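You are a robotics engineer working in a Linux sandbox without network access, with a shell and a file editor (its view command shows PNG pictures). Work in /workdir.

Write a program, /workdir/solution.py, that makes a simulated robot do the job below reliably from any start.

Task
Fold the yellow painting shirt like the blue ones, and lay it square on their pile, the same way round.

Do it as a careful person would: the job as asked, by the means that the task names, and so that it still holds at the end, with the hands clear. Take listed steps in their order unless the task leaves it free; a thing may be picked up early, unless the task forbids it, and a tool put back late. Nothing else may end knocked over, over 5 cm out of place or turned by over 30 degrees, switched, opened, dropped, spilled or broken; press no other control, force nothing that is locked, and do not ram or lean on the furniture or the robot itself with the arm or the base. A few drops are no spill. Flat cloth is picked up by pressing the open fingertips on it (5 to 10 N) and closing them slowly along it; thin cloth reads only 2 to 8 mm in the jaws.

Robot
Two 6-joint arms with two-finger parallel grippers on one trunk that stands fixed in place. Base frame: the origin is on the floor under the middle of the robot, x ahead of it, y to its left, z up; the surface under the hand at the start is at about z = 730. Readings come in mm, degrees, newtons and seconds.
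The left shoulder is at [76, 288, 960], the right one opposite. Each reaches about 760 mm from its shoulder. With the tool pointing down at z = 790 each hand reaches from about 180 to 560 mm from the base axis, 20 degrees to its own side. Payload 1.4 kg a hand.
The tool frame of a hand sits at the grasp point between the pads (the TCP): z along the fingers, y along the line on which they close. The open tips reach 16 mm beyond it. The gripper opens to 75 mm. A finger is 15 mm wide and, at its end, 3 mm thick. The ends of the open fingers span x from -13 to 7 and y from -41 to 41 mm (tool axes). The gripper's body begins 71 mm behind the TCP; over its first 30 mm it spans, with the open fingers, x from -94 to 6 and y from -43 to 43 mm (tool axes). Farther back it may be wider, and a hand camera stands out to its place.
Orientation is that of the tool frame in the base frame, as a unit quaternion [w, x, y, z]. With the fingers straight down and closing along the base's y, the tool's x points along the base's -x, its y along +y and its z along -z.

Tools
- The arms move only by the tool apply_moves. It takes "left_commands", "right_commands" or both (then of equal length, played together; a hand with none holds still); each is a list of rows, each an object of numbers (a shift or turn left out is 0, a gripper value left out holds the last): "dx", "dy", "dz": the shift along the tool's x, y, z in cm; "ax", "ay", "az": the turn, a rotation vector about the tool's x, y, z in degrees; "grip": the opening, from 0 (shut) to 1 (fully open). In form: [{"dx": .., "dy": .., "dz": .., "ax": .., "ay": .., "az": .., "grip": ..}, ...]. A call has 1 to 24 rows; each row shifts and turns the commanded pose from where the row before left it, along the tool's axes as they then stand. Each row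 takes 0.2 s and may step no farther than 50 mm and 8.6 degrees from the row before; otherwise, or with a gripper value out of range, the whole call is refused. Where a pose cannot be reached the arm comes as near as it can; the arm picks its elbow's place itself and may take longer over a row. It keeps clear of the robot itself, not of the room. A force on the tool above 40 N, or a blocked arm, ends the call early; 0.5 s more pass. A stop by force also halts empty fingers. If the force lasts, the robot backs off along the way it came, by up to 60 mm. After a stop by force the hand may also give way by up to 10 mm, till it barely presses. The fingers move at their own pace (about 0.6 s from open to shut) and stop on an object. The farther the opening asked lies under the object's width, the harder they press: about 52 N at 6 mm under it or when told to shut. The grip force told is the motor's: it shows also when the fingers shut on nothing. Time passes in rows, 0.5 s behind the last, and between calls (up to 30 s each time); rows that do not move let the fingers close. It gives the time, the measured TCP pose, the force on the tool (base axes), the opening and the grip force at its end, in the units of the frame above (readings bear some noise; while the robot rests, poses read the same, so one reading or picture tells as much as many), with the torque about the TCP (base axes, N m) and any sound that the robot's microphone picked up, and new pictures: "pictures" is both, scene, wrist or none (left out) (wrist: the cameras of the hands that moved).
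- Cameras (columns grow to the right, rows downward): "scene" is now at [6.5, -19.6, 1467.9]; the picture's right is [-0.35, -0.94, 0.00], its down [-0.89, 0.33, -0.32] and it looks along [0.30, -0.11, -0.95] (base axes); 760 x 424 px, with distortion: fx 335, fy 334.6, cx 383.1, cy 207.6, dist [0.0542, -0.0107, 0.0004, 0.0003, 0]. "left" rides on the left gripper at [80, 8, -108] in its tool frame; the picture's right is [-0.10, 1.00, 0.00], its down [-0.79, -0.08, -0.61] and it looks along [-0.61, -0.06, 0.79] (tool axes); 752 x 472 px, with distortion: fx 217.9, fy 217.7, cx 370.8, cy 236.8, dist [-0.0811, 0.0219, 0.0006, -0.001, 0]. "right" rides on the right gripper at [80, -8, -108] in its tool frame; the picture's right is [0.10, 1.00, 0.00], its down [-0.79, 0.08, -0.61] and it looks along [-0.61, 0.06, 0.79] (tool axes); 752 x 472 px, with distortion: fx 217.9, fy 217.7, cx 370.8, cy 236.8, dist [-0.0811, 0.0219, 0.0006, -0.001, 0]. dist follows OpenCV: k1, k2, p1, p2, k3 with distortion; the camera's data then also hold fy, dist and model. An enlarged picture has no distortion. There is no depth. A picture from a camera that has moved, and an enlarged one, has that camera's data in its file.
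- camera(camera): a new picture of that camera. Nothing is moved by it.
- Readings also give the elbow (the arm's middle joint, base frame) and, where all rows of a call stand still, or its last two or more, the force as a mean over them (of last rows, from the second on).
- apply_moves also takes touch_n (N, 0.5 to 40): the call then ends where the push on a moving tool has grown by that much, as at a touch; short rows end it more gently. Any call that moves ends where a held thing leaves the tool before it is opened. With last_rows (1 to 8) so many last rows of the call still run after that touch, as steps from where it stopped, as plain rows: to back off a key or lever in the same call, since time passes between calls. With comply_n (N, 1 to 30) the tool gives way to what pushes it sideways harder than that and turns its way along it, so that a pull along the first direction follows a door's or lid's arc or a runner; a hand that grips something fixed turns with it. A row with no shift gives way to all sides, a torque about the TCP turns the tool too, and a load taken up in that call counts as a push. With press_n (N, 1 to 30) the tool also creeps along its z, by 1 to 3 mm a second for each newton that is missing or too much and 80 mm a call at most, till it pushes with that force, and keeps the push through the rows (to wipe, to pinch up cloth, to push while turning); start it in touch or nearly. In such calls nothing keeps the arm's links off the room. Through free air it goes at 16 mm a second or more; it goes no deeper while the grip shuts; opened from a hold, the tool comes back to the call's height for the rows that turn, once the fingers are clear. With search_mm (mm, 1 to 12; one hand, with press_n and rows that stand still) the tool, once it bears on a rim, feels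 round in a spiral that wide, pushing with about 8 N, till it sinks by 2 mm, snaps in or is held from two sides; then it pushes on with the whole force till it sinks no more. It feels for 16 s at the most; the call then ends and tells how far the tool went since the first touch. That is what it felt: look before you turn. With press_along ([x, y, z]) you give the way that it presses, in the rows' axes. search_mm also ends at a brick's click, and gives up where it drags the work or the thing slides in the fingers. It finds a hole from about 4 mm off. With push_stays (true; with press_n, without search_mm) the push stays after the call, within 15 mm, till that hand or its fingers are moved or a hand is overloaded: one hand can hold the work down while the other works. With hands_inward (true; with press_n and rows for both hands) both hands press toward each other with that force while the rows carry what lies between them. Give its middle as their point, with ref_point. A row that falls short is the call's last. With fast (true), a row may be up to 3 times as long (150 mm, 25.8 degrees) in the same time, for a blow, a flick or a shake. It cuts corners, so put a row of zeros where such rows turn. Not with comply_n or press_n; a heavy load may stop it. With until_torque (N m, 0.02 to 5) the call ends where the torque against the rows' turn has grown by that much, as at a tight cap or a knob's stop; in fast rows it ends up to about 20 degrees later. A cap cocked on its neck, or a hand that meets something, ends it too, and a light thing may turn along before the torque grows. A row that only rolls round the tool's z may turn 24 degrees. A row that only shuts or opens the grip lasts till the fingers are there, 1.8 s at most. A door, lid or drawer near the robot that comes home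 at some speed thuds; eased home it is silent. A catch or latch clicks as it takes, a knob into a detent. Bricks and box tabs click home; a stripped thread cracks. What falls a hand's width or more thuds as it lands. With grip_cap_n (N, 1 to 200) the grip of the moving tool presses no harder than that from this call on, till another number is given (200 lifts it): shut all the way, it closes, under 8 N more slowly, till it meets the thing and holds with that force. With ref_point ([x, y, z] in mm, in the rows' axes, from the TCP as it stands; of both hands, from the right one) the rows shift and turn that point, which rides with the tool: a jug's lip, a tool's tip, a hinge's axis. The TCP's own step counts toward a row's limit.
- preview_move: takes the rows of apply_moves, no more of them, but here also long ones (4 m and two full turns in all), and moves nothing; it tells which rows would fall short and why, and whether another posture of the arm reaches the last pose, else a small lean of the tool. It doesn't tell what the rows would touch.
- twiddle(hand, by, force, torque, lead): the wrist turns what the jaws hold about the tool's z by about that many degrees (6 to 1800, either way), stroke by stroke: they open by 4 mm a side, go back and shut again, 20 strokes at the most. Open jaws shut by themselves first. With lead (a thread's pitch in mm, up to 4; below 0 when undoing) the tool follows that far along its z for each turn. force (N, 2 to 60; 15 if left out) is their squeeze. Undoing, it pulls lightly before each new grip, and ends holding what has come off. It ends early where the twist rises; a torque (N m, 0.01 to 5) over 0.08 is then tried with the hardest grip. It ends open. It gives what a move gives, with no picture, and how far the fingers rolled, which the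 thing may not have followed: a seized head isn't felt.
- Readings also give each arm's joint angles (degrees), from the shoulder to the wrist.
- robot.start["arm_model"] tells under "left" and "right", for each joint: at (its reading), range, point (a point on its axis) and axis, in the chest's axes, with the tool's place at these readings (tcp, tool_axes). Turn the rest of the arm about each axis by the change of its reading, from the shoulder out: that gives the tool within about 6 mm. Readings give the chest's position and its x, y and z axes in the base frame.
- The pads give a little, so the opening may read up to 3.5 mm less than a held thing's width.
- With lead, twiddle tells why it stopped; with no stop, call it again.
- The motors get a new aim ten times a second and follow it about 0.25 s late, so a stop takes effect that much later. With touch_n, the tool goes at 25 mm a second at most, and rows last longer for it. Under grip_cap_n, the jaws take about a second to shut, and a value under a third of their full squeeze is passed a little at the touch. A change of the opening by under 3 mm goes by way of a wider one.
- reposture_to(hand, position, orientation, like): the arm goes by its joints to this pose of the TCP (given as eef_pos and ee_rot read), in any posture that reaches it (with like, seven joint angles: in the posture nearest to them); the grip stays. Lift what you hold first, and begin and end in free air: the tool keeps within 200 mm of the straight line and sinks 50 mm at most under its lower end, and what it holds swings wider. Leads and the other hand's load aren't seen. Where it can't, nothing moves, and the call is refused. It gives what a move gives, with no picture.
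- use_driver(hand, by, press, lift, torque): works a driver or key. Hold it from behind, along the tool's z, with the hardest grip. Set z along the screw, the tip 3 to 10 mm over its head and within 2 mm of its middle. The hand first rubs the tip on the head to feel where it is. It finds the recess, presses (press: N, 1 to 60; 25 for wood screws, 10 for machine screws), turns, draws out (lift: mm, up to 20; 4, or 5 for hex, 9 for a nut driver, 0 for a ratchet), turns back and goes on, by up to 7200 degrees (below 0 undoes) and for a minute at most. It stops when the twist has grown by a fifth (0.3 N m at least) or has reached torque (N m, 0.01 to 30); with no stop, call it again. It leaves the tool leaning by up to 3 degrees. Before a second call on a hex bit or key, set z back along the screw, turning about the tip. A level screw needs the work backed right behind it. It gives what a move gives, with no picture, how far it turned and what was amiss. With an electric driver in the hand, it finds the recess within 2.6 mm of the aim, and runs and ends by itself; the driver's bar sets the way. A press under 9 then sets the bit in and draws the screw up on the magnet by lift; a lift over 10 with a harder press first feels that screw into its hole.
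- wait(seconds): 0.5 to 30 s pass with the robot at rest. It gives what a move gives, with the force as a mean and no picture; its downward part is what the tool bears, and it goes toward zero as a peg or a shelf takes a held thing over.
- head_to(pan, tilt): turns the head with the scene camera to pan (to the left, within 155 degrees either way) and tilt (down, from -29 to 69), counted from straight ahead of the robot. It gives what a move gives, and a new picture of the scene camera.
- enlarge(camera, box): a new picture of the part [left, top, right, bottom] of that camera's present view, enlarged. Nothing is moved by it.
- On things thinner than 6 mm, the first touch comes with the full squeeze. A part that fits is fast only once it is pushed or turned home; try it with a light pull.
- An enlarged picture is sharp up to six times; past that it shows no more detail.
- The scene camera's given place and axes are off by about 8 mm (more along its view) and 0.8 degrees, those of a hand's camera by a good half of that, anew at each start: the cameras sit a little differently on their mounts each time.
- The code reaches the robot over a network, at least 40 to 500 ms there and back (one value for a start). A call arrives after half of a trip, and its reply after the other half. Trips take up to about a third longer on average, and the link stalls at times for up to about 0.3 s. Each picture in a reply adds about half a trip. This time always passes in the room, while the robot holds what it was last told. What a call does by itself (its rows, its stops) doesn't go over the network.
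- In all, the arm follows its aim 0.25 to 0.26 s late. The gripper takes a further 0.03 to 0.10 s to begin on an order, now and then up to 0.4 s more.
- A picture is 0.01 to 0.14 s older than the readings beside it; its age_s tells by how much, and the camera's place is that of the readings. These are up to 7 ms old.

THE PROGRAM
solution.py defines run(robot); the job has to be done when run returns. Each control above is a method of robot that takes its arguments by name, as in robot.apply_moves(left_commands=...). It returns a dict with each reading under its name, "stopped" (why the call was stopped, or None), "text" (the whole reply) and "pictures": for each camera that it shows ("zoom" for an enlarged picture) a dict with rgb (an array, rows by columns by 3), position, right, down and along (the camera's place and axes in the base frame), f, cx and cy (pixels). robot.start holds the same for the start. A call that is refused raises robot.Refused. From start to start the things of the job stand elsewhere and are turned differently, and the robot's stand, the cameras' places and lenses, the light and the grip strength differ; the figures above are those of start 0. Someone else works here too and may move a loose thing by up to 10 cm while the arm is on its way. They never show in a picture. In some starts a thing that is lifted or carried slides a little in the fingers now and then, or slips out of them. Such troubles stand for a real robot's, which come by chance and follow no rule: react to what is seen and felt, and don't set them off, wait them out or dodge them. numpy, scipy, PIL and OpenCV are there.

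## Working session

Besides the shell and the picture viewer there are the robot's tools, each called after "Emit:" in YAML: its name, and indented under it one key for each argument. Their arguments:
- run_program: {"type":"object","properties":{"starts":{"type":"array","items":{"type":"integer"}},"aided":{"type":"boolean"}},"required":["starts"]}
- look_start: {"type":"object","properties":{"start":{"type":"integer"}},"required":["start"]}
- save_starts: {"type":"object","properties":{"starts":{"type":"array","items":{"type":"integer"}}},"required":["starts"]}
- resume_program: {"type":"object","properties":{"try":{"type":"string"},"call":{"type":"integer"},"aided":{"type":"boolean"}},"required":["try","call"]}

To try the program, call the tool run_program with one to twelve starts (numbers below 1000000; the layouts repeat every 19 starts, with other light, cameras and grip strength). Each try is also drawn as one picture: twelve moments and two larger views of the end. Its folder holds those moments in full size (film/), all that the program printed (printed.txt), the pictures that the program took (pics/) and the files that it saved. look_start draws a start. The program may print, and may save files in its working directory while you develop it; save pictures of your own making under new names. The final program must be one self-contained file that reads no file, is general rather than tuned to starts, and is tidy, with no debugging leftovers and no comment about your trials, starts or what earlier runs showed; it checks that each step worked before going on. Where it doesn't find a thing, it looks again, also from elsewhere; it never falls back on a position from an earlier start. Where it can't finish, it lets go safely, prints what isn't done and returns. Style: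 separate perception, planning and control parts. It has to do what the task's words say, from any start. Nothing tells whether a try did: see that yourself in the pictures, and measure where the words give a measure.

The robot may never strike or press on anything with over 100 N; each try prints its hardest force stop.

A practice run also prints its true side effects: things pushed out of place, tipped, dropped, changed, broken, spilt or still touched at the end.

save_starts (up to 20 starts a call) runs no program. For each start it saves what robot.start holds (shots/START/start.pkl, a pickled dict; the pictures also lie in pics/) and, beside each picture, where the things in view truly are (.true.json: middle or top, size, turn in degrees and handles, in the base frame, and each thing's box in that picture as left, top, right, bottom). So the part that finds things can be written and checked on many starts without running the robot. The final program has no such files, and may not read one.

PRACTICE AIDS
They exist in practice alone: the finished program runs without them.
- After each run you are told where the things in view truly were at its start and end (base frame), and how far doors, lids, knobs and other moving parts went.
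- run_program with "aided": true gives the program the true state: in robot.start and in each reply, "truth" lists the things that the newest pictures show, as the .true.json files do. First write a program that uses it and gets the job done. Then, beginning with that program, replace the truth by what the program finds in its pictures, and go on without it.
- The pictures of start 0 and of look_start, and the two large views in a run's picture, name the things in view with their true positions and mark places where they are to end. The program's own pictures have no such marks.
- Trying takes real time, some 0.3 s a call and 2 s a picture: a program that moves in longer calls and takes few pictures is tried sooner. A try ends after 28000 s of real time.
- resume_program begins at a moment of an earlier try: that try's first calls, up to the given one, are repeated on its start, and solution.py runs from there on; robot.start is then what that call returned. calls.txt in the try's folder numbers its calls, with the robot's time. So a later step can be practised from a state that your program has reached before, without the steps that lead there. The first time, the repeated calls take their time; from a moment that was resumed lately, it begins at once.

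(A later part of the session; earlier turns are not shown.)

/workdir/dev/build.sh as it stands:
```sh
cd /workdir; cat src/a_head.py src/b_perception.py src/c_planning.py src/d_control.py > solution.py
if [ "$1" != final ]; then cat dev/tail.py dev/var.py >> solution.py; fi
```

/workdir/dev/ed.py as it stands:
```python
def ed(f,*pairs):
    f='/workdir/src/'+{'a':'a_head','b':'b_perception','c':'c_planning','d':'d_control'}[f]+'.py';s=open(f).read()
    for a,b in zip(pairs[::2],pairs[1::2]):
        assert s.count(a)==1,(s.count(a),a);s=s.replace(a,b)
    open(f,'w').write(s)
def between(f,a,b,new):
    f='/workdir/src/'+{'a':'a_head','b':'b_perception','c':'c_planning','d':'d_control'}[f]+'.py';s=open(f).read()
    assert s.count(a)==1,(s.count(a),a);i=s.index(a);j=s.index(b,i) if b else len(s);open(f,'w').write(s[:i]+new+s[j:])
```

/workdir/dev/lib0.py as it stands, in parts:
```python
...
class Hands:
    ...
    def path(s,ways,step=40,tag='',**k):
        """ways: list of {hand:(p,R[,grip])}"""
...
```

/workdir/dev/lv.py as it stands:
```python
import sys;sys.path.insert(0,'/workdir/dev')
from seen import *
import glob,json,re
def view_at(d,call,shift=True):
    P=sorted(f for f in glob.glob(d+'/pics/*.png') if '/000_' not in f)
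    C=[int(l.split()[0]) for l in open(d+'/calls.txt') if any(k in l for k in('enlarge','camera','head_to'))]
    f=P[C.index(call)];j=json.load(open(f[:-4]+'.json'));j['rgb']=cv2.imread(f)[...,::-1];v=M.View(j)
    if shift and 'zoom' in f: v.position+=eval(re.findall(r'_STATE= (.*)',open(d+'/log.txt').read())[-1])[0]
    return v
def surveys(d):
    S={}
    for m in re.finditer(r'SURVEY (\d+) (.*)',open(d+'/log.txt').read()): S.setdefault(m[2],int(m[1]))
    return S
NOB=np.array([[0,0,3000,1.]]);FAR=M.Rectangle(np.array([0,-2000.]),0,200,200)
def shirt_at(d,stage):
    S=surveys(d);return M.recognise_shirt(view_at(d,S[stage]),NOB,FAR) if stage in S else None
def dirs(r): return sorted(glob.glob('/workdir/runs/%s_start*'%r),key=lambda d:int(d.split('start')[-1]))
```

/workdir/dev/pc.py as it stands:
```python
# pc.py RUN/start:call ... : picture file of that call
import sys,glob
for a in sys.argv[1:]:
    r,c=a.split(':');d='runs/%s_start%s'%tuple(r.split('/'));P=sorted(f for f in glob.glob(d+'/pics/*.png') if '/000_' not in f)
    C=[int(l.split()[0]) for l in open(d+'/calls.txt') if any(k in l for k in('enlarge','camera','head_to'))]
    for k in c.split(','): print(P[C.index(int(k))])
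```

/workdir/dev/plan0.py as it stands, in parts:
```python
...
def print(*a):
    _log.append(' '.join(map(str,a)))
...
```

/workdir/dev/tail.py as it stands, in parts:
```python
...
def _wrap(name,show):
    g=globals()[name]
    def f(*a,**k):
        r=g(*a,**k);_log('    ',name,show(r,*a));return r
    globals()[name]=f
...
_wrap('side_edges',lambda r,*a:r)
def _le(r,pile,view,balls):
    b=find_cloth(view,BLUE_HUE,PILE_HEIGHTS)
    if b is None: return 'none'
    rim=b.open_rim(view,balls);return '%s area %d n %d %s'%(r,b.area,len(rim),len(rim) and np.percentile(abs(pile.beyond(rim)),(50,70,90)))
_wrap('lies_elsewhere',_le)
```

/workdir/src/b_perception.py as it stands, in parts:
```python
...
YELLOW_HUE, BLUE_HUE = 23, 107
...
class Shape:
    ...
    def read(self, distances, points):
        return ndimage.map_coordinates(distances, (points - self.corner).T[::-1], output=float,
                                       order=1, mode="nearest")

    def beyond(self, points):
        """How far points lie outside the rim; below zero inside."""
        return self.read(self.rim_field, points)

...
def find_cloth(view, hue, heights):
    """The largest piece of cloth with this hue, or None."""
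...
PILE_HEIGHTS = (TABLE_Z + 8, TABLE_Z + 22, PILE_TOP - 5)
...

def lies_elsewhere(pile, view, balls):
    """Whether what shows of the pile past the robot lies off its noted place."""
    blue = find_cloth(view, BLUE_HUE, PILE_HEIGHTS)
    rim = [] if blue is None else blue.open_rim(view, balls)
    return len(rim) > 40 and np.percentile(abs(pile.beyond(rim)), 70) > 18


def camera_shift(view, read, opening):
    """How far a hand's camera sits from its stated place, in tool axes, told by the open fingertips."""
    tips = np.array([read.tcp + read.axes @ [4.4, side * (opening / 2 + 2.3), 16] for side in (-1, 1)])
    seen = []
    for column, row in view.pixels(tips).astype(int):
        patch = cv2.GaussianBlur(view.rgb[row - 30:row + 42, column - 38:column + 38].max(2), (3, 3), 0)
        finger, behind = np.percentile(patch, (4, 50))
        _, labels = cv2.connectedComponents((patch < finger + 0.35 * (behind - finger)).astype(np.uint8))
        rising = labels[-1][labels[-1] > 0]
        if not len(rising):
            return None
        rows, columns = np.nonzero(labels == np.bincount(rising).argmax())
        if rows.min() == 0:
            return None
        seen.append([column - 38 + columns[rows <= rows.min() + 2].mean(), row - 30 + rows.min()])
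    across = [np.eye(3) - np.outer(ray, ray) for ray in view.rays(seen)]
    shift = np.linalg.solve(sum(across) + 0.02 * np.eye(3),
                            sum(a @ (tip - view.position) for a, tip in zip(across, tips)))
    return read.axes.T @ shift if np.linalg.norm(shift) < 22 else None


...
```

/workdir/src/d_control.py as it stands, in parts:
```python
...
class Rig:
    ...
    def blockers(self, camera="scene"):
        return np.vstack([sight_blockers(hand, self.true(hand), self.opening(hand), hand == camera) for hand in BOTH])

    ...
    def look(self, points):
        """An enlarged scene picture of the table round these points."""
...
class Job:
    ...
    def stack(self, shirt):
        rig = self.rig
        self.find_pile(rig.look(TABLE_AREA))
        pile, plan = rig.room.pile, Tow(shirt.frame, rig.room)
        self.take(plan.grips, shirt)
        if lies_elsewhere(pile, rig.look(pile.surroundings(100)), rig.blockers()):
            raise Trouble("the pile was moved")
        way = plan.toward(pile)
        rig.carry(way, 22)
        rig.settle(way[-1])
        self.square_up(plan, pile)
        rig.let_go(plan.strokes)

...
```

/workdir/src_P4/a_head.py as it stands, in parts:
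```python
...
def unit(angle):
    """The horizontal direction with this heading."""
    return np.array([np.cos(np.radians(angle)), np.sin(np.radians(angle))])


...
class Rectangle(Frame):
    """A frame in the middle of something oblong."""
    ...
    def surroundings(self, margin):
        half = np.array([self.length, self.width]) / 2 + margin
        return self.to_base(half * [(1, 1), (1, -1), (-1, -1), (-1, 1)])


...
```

View /workdir/pics/m3.png

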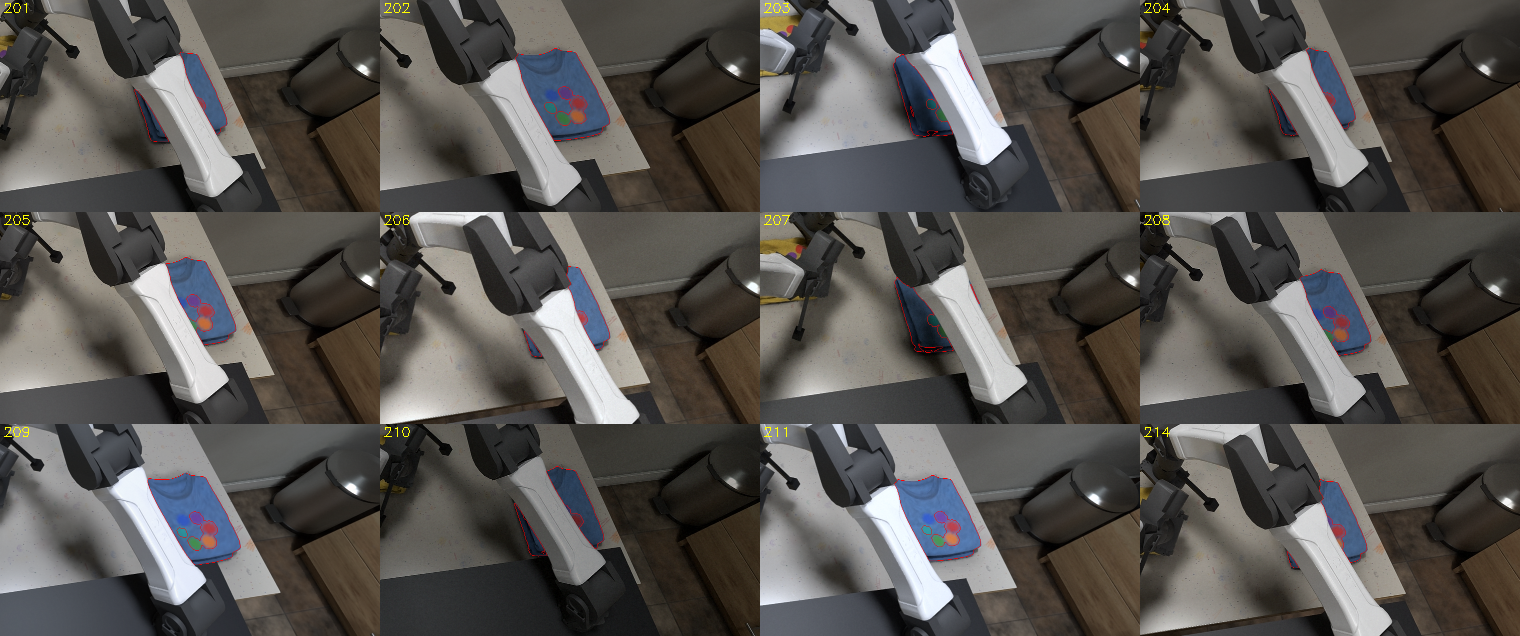

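View /workdir/pics/m.png

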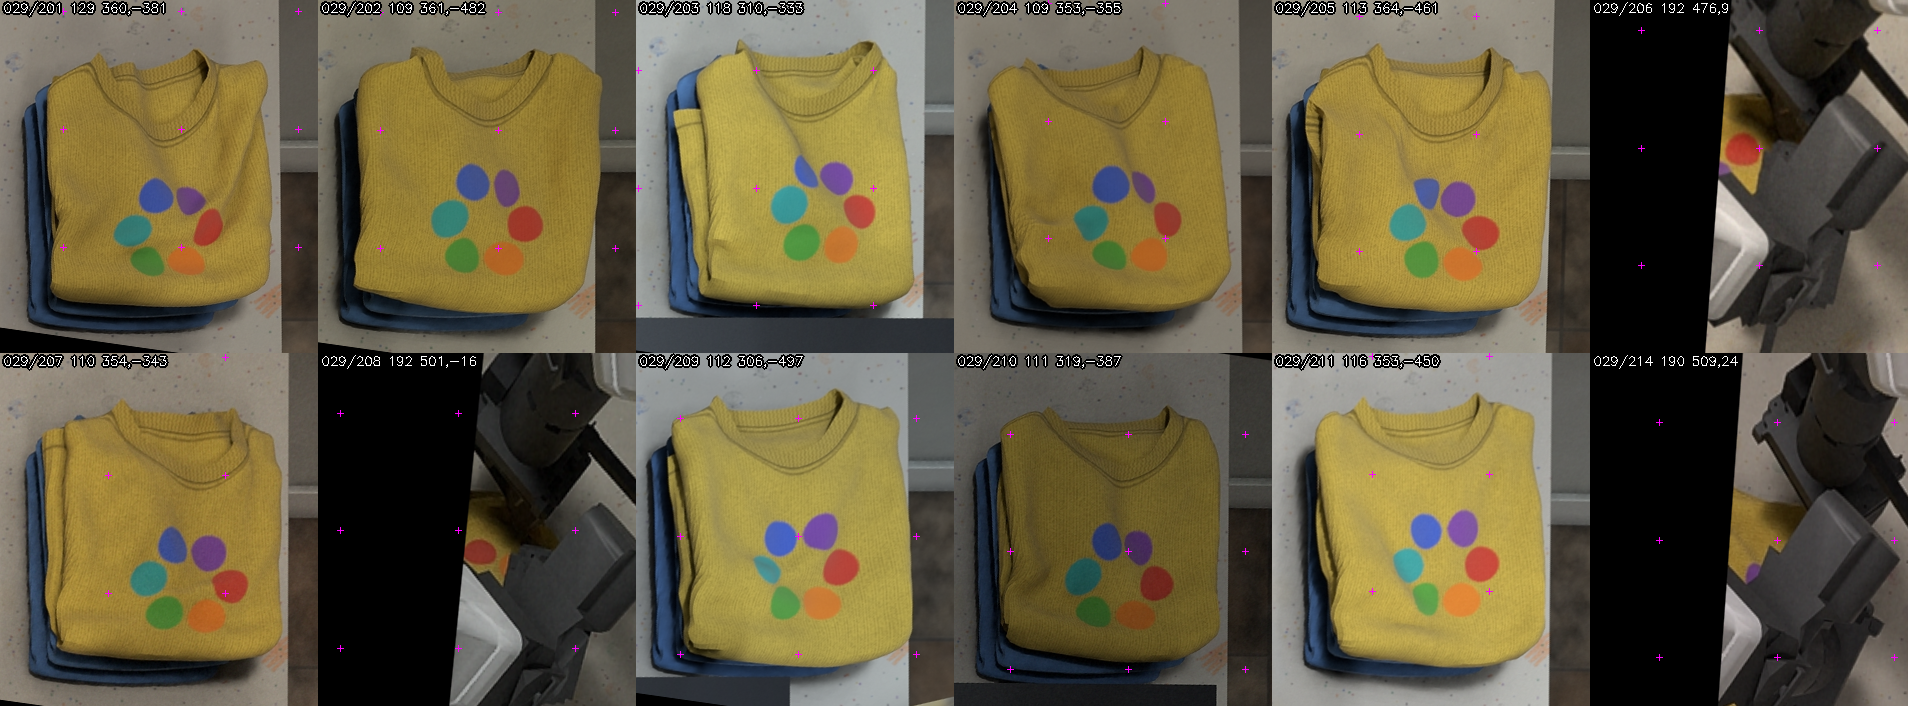

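View /workdir/pics/m1.png

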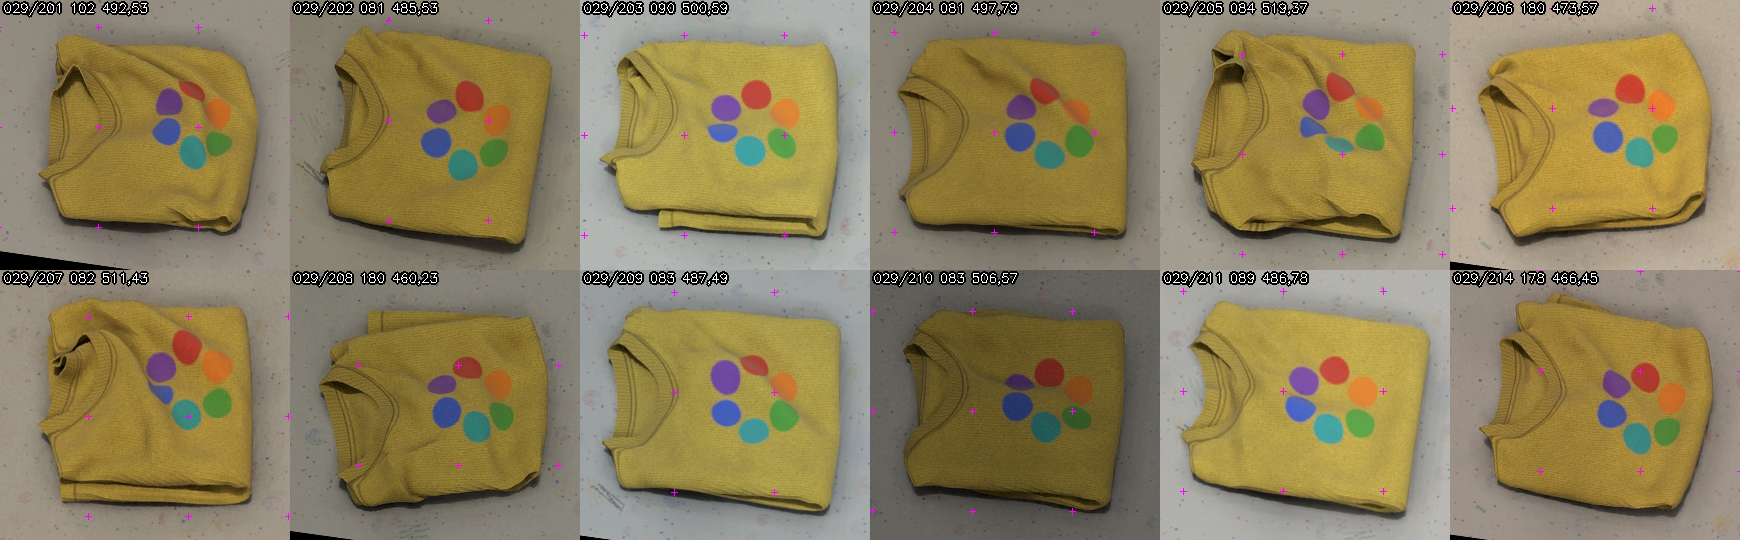

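```bash
cd /workdir && python3 - <<'E'
import sys;sys.path.insert(0,'dev')
from ed import *
between('b','def lies_elsewhere','def camera_shift','''def lies_elsewhere(pile, view):
    """Whether the pile, of which the arms may hide much, shows outside its noted place."""
    blue = find_cloth(view, BLUE_HUE, PILE_HEIGHTS)
    return blue is not None and blue.area > 2000 and np.percentile(pile.beyond(blue.outline), 90) > 18


''')
ed('d','rig.look(pile.surroundings(100)), rig.blockers())','rig.look(pile.surroundings(100)))')
s=open('dev/tail.py').read();s=s[:s.index('def _le(')]
s+='''def _le(r,pile,view):
    b=find_cloth(view,BLUE_HUE,PILE_HEIGHTS)
    return 'none' if b is None else '%s area %d %s'%(r,b.area,np.percentile(pile.beyond(b.outline),(90,100)))
_wrap('lies_elsewhere',_le)
'''
open('dev/tail.py','w').write(s)
E
sh dev/build.sh; cat > dev/p3.py <<'E'
import sys;sys.path.insert(0,'/workdir/dev')
from lv import *
from dataclasses import replace
for d in dirs('029'):
    L=open(d+'/log.txt').read().split('\n');i=[k for k,l in enumerate(L) if 'lies_elsewhere' in l][0]
    n=[int(l.split()[0]) for l in L[:i] if l[:1].isdigit()][-1]+1
    x=list(map(float,re.findall(r'-?[\d.]+',[l for l in L[:i] if 'fit_rectangle B' in l][-1])));P=M.Rectangle(np.array(x[:2]),*x[2:])
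    v=view_at(d,n);b=M.find_cloth(v,M.BLUE_HUE,M.PILE_HEIGHTS)
    print(d[-3:],b.area,np.percentile(P.beyond(b.outline),(90,100)),M.lies_elsewhere(P,v),'moved 50:',''.join('X' if M.lies_elsewhere(replace(P,origin=P.origin-50*M.unit(a)),v) else '.' for a in range(0,360,45)))
E
python3 dev/p3.py; cat dev/t2.py; for r in 026 027 028; do python3 dev/t2.py $r; done
```

```text
201 5844.0 [0.1 1.5] False moved 50: XX..XXXX
202 29752.0 [ 2. 10.] False moved 50: XX.XXXXX
203 11767.0 [0.7 2.6] False moved 50: XXXXXX..
204 7225.0 [0.4 4.6] False moved 50: XX..XXXX
205 14109.0 [ 0.7 10.1] False moved 50: XX.XXXXX
206 6003.0 [-0.   1.7] False moved 50: X...XXXX
207 8037.0 [-0.1  1.6] False moved 50: .XXXXX..
208 14757.0 [1.2 9.5] False moved 50: XX.XXXXX
209 27614.0 [2.8 9.7] False moved 50: XX.XXXXX
210 8643.0 [0.7 9.3] False moved 50: XX..XXXX
211 28785.0 [2.2 8.9] False moved 50: XX.XXXXX
214 7929.0 [0.3 2. ] False moved 50: XX.XXXXX
from hv import *
np.set_printoptions(precision=0,suppress=True,linewidth=200);A=[]
for r in sys.argv[1:]:
  for d in dirs(r):
    S=surveys(d);T={t[0]:t[1] for t in pickle.load(open(d+'/truth.pkl','rb'))}
    if M.PACKET not in S: continue
    s=shirt_at(d,M.STRIP);strip=s.frame;hem=M.Frame(strip.to_base((-strip.length/2,0)),strip.heading);dr=max(0,hem.origin[1]-110);end=M.Frame(hem.to_base((dr,0)),hem.heading)
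    a,b=T[S[M.STRIP]],T[S[M.PACKET]];o=lambda f,p:f.to_own(np.array(p)[...,:2])
    ca=o(hem,a['corners']);ca=ca[ca[:,0]<200];ca=ca[ca[:,1].argsort()]
    cb=o(end,b['corners']);cb=cb[cb[:,0]>100];cb=cb[cb[:,1].argsort()]
    g=[end.to_own(hand_view(d,held(d,3,h),h)[1].tip[:2]) for h in M.BOTH]
    row=np.r_[(o(end,b['own_corners'][:2])-o(hem,a['own_corners'][:2])).mean(0),ca[:,1],o(hem,a['neck']),o(end,b['neck']),cb.ravel(),g[0],g[1]];A.append(row)
    print(d[-11:],'hem moved',row[:2],'hem edges',row[2:4],'neck0',row[4:6],'neck1',row[6:8],'spine',row[8:12],'hands',row[12:],'drawn %d'%dr)
print(np.mean(A,0),np.std(A,0))
26_start112 hem moved [-17.   4.] hem edges [-58.  85.] neck0 [425.  10.] neck1 [-49.  41.] spine [168. -47. 162. 130.] hands [-16. -49.  -8.  76.] drawn 124
26_start113 hem moved [-30.  -4.] hem edges [-80.  84.] neck0 [414.  -4.] neck1 [-56.  -1.] spine [160. -72. 142. 104.] hands [-17. -47. -12.  74.] drawn 131
26_start114 hem moved [ -7. -16.] hem edges [-75.  86.] neck0 [419.   3.] neck1 [-45.  -6.] spine [176. -94. 163.  93.] hands [-15. -56.  -7.  68.] drawn 133
26_start115 hem moved [-22.  -2.] hem edges [-59. 102.] neck0 [425.   7.] neck1 [-52.  12.] spine [167. -68. 154. 112.] hands [-15. -51. -14.  70.] drawn 147
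26_start116 hem moved [-26. -19.] hem edges [-73.  94.] neck0 [429.   5.] neck1 [-43.  -2.] spine [ 161. -104.  164.   84.] hands [-17. -65. -11.  62.] drawn 137
26_start117 hem moved [-21. -16.] hem edges [-58.  88.] neck0 [421.  -7.] neck1 [-39. -25.] spine [ 170. -102.  171.   75.] hands [-17. -83.  -9.  47.] drawn 127
26_start118 hem moved [-16.  -5.] hem edges [-68.  90.] neck0 [420.   9.] neck1 [-60.   4.] spine [156. -82. 156. 104.] hands [-18. -54. -13.  66.] drawn 136
26_start119 hem moved [-18. -14.] hem edges [-72.  90.] neck0 [424.   4.] neck1 [-51.  -3.] spine [165. -89. 162.  88.] hands [-18. -65.  -9.  54.] drawn 130
26_start120 hem moved [-16. -18.] hem edges [-76.  83.] neck0 [424.  -9.] neck1 [-43. -16.] spine [ 164. -111.  174.   67.] hands [-15. -69. -12.  60.] drawn 138
26_start121 hem moved [-18.  -6.] hem edges [-95.  77.] neck0 [417. -23.] neck1 [-75. -49.] spine [ 159. -102.  137.   71.] hands [-16. -77. -13.  49.] drawn 134
26_start122 hem moved [ -8. -18.] hem edges [-77.  85.] neck0 [421.   2.] neck1 [-41. -15.] spine [ 171. -103.  173.   71.] hands [-17. -68.  -7.  58.] drawn 136
26_start123 hem moved [-24. -24.] hem edges [-67.  84.] neck0 [418.  -3.] neck1 [-61. -30.] spine [ 137. -136.  163.   49.] hands [-16. -85. -10.  42.] drawn 141
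[-18. -12. -72.  87. 421.  -1. -51.  -8. 163. -93. 160.  87. -16. -64. -11.  60.] [ 6.  8. 10.  6.  4.  9. 10. 22. 10. 22. 11. 22.  1. 12.  2. 10.]
27_start124 hem moved [-30.   1.] hem edges [-75.  91.] neck0 [414.   7.] neck1 [-77.  14.] spine [146. -52. 118. 129.] hands [-15. -37. -11.  81.] drawn 138
27_start125 hem moved [-34. -26.] hem edges [-61.  92.] neck0 [427.   6.] neck1 [-91. -16.] spine [147. -80. 120.  98.] hands [-16. -55. -11.  63.] drawn 135
27_start126 hem moved [-24. -23.] hem edges [-73.  84.] neck0 [421.  -3.] neck1 [-60. -16.] spine [ 156. -108.  159.   78.] hands [-14. -65. -10.  55.] drawn 139
27_start127 hem moved [-24. -20.] hem edges [-70.  91.] neck0 [422.   3.] neck1 [-41. -20.] spine [ 162. -117.  171.   71.] hands [-13. -73.  -5.  56.] drawn 140
27_start128 hem moved [-17.  -5.] hem edges [-61.  99.] neck0 [418.  22.] neck1 [-53.  29.] spine [155. -67. 148. 118.] hands [-16. -46.  -8.  77.] drawn 139
27_start129 hem moved [-16. -17.] hem edges [-60.  88.] neck0 [421.   1.] neck1 [-59.  -7.] spine [168. -95. 160.  90.] hands [-16. -68.  -9.  56.] drawn 130
27_start130 hem moved [-14. -17.] hem edges [-72.  81.] neck0 [419.  -1.] neck1 [-50. -40.] spine [ 160. -124.  165.   59.] hands [-14. -91.  -7.  40.] drawn 138
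27_start131 hem moved [-23. -25.] hem edges [-64.  90.] neck0 [420.   9.] neck1 [-64. -18.] spine [166. -79. 144. 101.] hands [-19. -57. -10.  57.] drawn 125
27_start134 hem moved [-21. -35.] hem edges [-42. 101.] neck0 [416.   9.] neck1 [-56. -11.] spine [ 159. -103.  161.   84.] hands [-15. -75.  -9.  48.] drawn 138
27_start138 hem moved [-19.  -4.] hem edges [-65.  91.] neck0 [424.  -4.] neck1 [-92.   7.] spine [139. -58. 131. 125.] hands [-18. -34.  -8.  85.] drawn 129
27_start140 hem moved [-21. -23.] hem edges [-91.  75.] neck0 [417. -17.] neck1 [-51. -20.] spine [ 160. -122.  151.   66.] hands [-12. -71. -11.  55.] drawn 138
27_start150 hem moved [-26. -11.] hem edges [-70.  84.] neck0 [416.  14.] neck1 [-21.  25.] spine [175. -53. 145. 120.] hands [-21. -50.  -1.  73.] drawn 121
[-22. -17. -67.  89. 420.   4. -60.  -6. 158. -88. 148.  95. -16. -60.  -8.  62.] [ 6. 10. 11.  7.  4. 10. 19. 20. 10. 26. 16. 23.  2. 16.  3. 13.]
28_start152 hem moved [-11. -25.] hem edges [-79.  85.] neck0 [425.  -8.] neck1 [-47. -30.] spine [ 164. -126.  175.   59.] hands [-13. -85.  -9.  42.] drawn 136
28_start153 hem moved [-27.   1.] hem edges [-80.  82.] neck0 [418.   6.] neck1 [-64. -21.] spine [161. -78. 145.  95.] hands [-14. -72. -12.  44.] drawn 141
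28_start154 hem moved [ -4. -18.] hem edges [-76.  89.] neck0 [426.   1.] neck1 [-50. -29.] spine [ 176. -102.  166.   74.] hands [-16. -86.  -8.  34.] drawn 137
28_start155 hem moved [ -3. -18.] hem edges [-77.  84.] neck0 [419.  -4.] neck1 [-46. -22.] spine [174. -98. 165.  77.] hands [-10. -78.  -8.  53.] drawn 131
28_start156 hem moved [-25.  -4.] hem edges [-75.  97.] neck0 [420.   3.] neck1 [-67.  -1.] spine [148. -66. 130. 117.] hands [-14. -58.  -6.  69.] drawn 134
28_start157 hem moved [ -6. -12.] hem edges [-77.  82.] neck0 [420.  -3.] neck1 [-66. -26.] spine [170. -79. 143.  95.] hands [-19. -68.  -7.  54.] drawn 129
28_start158 hem moved [-22.  -5.] hem edges [-78.  77.] neck0 [423.  -7.] neck1 [-64.  -7.] spine [164. -74. 141. 100.] hands [-15. -55. -10.  68.] drawn 133
28_start159 hem moved [-23.  -1.] hem edges [-95.  65.] neck0 [426. -29.] neck1 [-37. -37.] spine [ 161. -114.  171.   55.] hands [-13. -63.  -8.  54.] drawn 134
28_start160 hem moved [ -3. -22.] hem edges [-75.  84.] neck0 [421.  -4.] neck1 [-59. -19.] spine [ 163. -114.  170.   62.] hands [-14. -74. -11.  51.] drawn 133
28_start161 hem moved [-46.  -5.] hem edges [-68.  96.] neck0 [419.  -1.] neck1 [-30.  17.] spine [147. -33. 101. 133.] hands [-15. -52.  -9.  69.] drawn 138
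28_start162 hem moved [-18. -25.] hem edges [-75.  91.] neck0 [417.   7.] neck1 [-58. -17.] spine [ 153. -109.  163.   66.] hands [-13. -71.  -8.  57.] drawn 137
28_start169 hem moved [-11.  -2.] hem edges [-77.  92.] neck0 [418.  -6.] neck1 [-49. -15.] spine [170. -62. 155. 114.] hands [-15. -56.  -8.  65.] drawn 128
[-17. -11. -78.  85. 421.  -4. -53. -17. 163. -88. 152.  87. -14. -68.  -9.  55.] [12.  9.  6.  8.  3.  9. 11. 14.  9. 26. 20. 24.  2. 11.  1. 11.]
```

```bash
cd /workdir && cat dev/held.py dev/cr.py dev/hv.py; grep -n -A14 "fold_across" runs/029_start205/log.txt | tail -22 | cut -c1-170
```

```text
# held.py RUN hold(1-4) l|r starts
import sys,re,subprocess
r,k,h=sys.argv[1:4]
for s in sys.argv[4:]:
    n=int(re.findall(r'HELD (\d+)',open(f'runs/{r}_start{s}/log.txt').read())[int(k)-1])
    sys.stdout.flush();subprocess.run(['python3','dev/pc.py',f'{r}/{s}:{n-(h=="l")}'])
import sys,cv2,numpy as np
# cr.py cols scale x0 y0 x1 y1 files (hand pictures, turned upright)
cols=int(sys.argv[1]);sc=float(sys.argv[2]);x0,y0,x1,y1=map(int,sys.argv[3:7]);out=[]
for f in sys.argv[7:]:
    c=cv2.resize(cv2.imread(f)[y0:y1,x0:x1][::-1,::-1],None,fx=sc,fy=sc,interpolation=cv2.INTER_AREA);lab=f.split('/')[1].split('start')[-1]
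    cv2.putText(c,lab,(3,12),0,.42,(0,0,0),3);cv2.putText(c,lab,(3,12),0,.42,(255,255,255),1);out.append(c)
while len(out)%cols: out.append(out[0]*0)
cv2.imwrite('/workdir/pics/m.png',np.vstack([np.hstack(out[i:i+cols]) for i in range(0,len(out),cols)]))
from lv import *
def hand_view(d,call,hand):
    v=view_at(d,call);s=1 if hand=='left' else -1
    C=np.array([[-.1*s,1,0],[-.79,-.08*s,-.61],[-.61,-.06*s,.79]]);u,_,w=np.linalg.svd(C);C=u@w
    axes=v.axes.T@C;tcp=v.position-axes@[80,8*s,-108];read=M.Pose(tcp+axes@M.TIP_IN_TOOL,axes)
    st=eval(re.findall(r'_STATE= (.*)',open(d+'/log.txt').read())[-1])[1][s<0];e=M.HandError(hand);e.causes,e.camera=map(np.array,st)
    v.position=v.position+axes@e.camera;g=e.as_true(read);t=g.axes@axes.T
    v.position,v.axes=g.tip+t@(v.position-read.tip),v.axes@t.T
    return v,g
def held(d,k,hand): return int(re.findall(r'HELD (\d+)',open(d+'/log.txt').read())[k-1])-(hand=='left')
def ortho(v,frame,z,al,ac,s=1.):
    A,B=np.meshgrid(np.arange(*al,s),np.arange(ac[1],ac[0],-s));P=frame.to_base(np.c_[A.ravel(),B.ravel()]);P=np.c_[P,np.full(len(P),z)]
    uv=v.pixels(P).astype(np.float32);uv[(P-v.position)@v.axes[2]<.35*np.linalg.norm(P-v.position,axis=1)]=-9;uv=uv.reshape(*A.shape,2)
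    return cv2.remap(v.rgb,uv[...,0],uv[...,1],cv2.INTER_LINEAR)[...,::-1].copy()
def sheet(out,cols):
    while len(out)%cols: out.append(out[0]*0)
    cv2.imwrite('/workdir/pics/m.png',np.vstack([np.hstack(out[i:i+cols]) for i in range(0,len(out),cols)]))
69-     side_edges [-63.2 127. ]
70-     side_edges [-80.4  88.2]
71-     side_edges [-87.8  88.6]
72:57 147s carry/fold_across | l [450. 145. 778.] F[-3. -2.  3.] w2.2 | r [562. 113. 775.] F[-0.  0.  1.] w3.3
73:58 148s settle/fold_across | l [447. 144. 775.] F[ 2. -1.  0.] w2.2 | r [563. 116. 773.] F[-5. -4.  1.] w3.3
74-HELD 60
75:61 152s let_go/fold_across | l [434. 188. 766.] F[ 1. -1. -2.] w28.1 | r [580. 163. 776.] F[ 7.  6. -2.] w27.4
76:62 155s let_go/fold_across | l [415. 221. 848.] F[-2. -3.  0.] w28.1 | r [578. 159. 866.] F[-11.  -9.   0.] w27.8
77-63 163s travel/park | l [260. 353. 980.] F[-1. -2. -3.] w28.1 | r [ 152. -535.  980.] F[-1.  1. -4.] w27.8
78-     fit_rectangle Y [517.   54.5] h85.3 208x187
79-     recognise_shirt ('folded', 39100)
80-_STATE= [[-11.2, 19.3, 7.1], [[[-1.49, -0.23, 0.12, 1.23, 2.63, -1.42, 13.58, 7.45, 0.5], [-2.1, -2.4, -0.3]], [[-0.61, 0.13, 0.25, 0.73, 0.05, 3.95, 5.38, -5.13, 0.55
81-SURVEY 65 folded
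82-     fit_rectangle B [ 342.7 -435.1] h-1.1 216x181
83-68 175s travel/take | l [425. -21. 817.] F[-4.  6.  1.] w46.2 | r [571. -34. 828.] F[-7. -5.  1.] w45.5
84-     locate_hand [-3.9  0.1 -2.5] [-0.3  0.4  0.2] q1.00
85-     locate_hand [-1.4 -3.5 -0.9] [-0.1  0.  -0.4] q0.90
86-71 179s touch/pinch | l [424. -22. 774.] F[ 1. -0.  2.] w46.2 | r [573. -33. 781.] F[0. 0. 2.] w45.5
87-72 181s touch/pinch | l [425. -29. 757.] F[2. 0. 7.] w46.2 | r [572. -31. 759.] F[-3. -3.  6.] w45.5
88-     miss [ 2.5 -3.8  8.4] [0.5 1.  6.6] elbow 100.1 65.4
89-73 183s shut/pinch | l [424. -28. 756.] F[-2.  2.  6.] w46.2 | r [572. -32. 758.] F[-9. -4.  7.] w45.5
90-74 185s shut/pinch | l [426. -26. 757.] F[2. 1. 3.] w6.7 | r [568. -27. 757.] F[-1. -0.  6.] w6.7
```

```bash
cd /workdir && python3 dev/cr.py 4 0.85 100 120 650 472 $(python3 dev/held.py 029 3 r 201 202 205 207 203 204 209 211) $(python3 dev/held.py 028 3 r 161 159 152 155); cp pics/m.png pics/m3.png;  python3 dev/cr.py 4 0.85 100 120 650 472 $(python3 dev/held.py 029 3 l 201 202 205 207 203 204 209 211) $(python3 dev/held.py 028 3 l 161 159 152 155); for s in 029_start{201,202,205,207,203,204,209,211} 028_start{161,159,152,155}; do echo $s; grep "fold_across" runs/$s/log.txt | tail -3 | cut -c1-140 | sed 's/F\[[^]]*\]//g; s/.*fold_across//' | tr '\n' ' '; echo; done
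```

```text
029_start201
 | l [429. 135. 773.]  w2.2 | r [551. 103. 766.]  w3.6  | l [423. 182. 766.]  w28.2 | r [570. 150. 760.]  w27.5  | l [399. 212. 851.]  w28.2 | r [569. 151. 853.]  w27.5 
029_start202
 | l [435. 144. 769.]  w2.6 | r [549. 115. 773.]  w2.8  | l [434. 189. 767.]  w27.6 | r [565. 162. 771.]  w27.7  | l [416. 223. 847.]  w27.6 | r [563. 162. 866.]  w27.7 
029_start205
 | l [447. 144. 775.]  w2.2 | r [563. 116. 773.]  w3.3  | l [434. 188. 766.]  w28.1 | r [580. 163. 776.]  w27.4  | l [415. 221. 848.]  w28.1 | r [578. 159. 866.]  w27.8 
029_start207
 | l [438. 139. 774.]  w2.2 | r [559. 112. 773.]  w3.6  | l [433. 184. 769.]  w28.3 | r [575. 158. 773.]  w27.5  | l [416. 218. 853.]  w28.3 | r [572. 157. 867.]  w27.5 
029_start203
 | l [421. 142. 772.]  w2.7 | r [545. 111. 771.]  w3.9  | l [407. 184. 764.]  w27.9 | r [561. 157. 771.]  w27.9  | l [390. 218. 849.]  w27.9 | r [561. 156. 864.]  w27.9 
029_start204
 | l [431. 137. 781.]  w3.5 | r [549. 123. 776.]  w3.1  | l [426. 184. 773.]  w28.3 | r [563. 168. 783.]  w28.3  | l [408. 219. 856.]  w28.3 | r [559. 164. 875.]  w28.3 
029_start209
 | l [428. 140. 772.]  w4.2 | r [551. 106. 764.]  w3.1  | l [419. 187. 765.]  w28.3 | r [568. 157. 760.]  w28.1  | l [396. 218. 848.]  w28.3 | r [568. 156. 852.]  w28.1 
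029_start211
 | l [417. 146. 773.]  w4.6 | r [541. 111. 778.]  w3.4  | l [414. 191. 770.]  w27.4 | r [557. 157. 775.]  w27.7  | l [394. 222. 853.]  w27.4 | r [556. 155. 868.]  w27.7 
028_start161
 | l [457. 141. 767.]  w2.5 | r [568. 115. 776.]  w3.9  | l [442. 186. 760.]  w27.5 | r [587. 160. 779.]  w27.9  | l [426. 219. 844.]  w27.5 | r [585. 159. 871.]  w27.9 
028_start159
 | l [429. 141. 766.]  w3.0 | r [548.  95. 742.]  w2.6  | l [423. 187. 761.]  w27.9 | r [567. 145. 738.]  w27.6  | l [405. 220. 844.]  w27.9 | r [568. 146. 832.]  w27.6 
028_start152
 | l [406. 139. 772.]  w3.4 | r [530. 107. 761.]  w3.4  | l [398. 186. 765.]  w28.3 | r [546. 155. 756.]  w28.3  | l [378. 217. 848.]  w28.3 | r [546. 157. 854.]  w28.3 
028_start155
 | l [415. 139. 770.]  w3.8 | r [537. 119. 772.]  w3.0  | l [410. 186. 766.]  w27.7 | r [549. 166. 773.]  w28.1  | l [387. 217. 851.]  w27.7 | r [548. 166. 864.]  w28.1 
```

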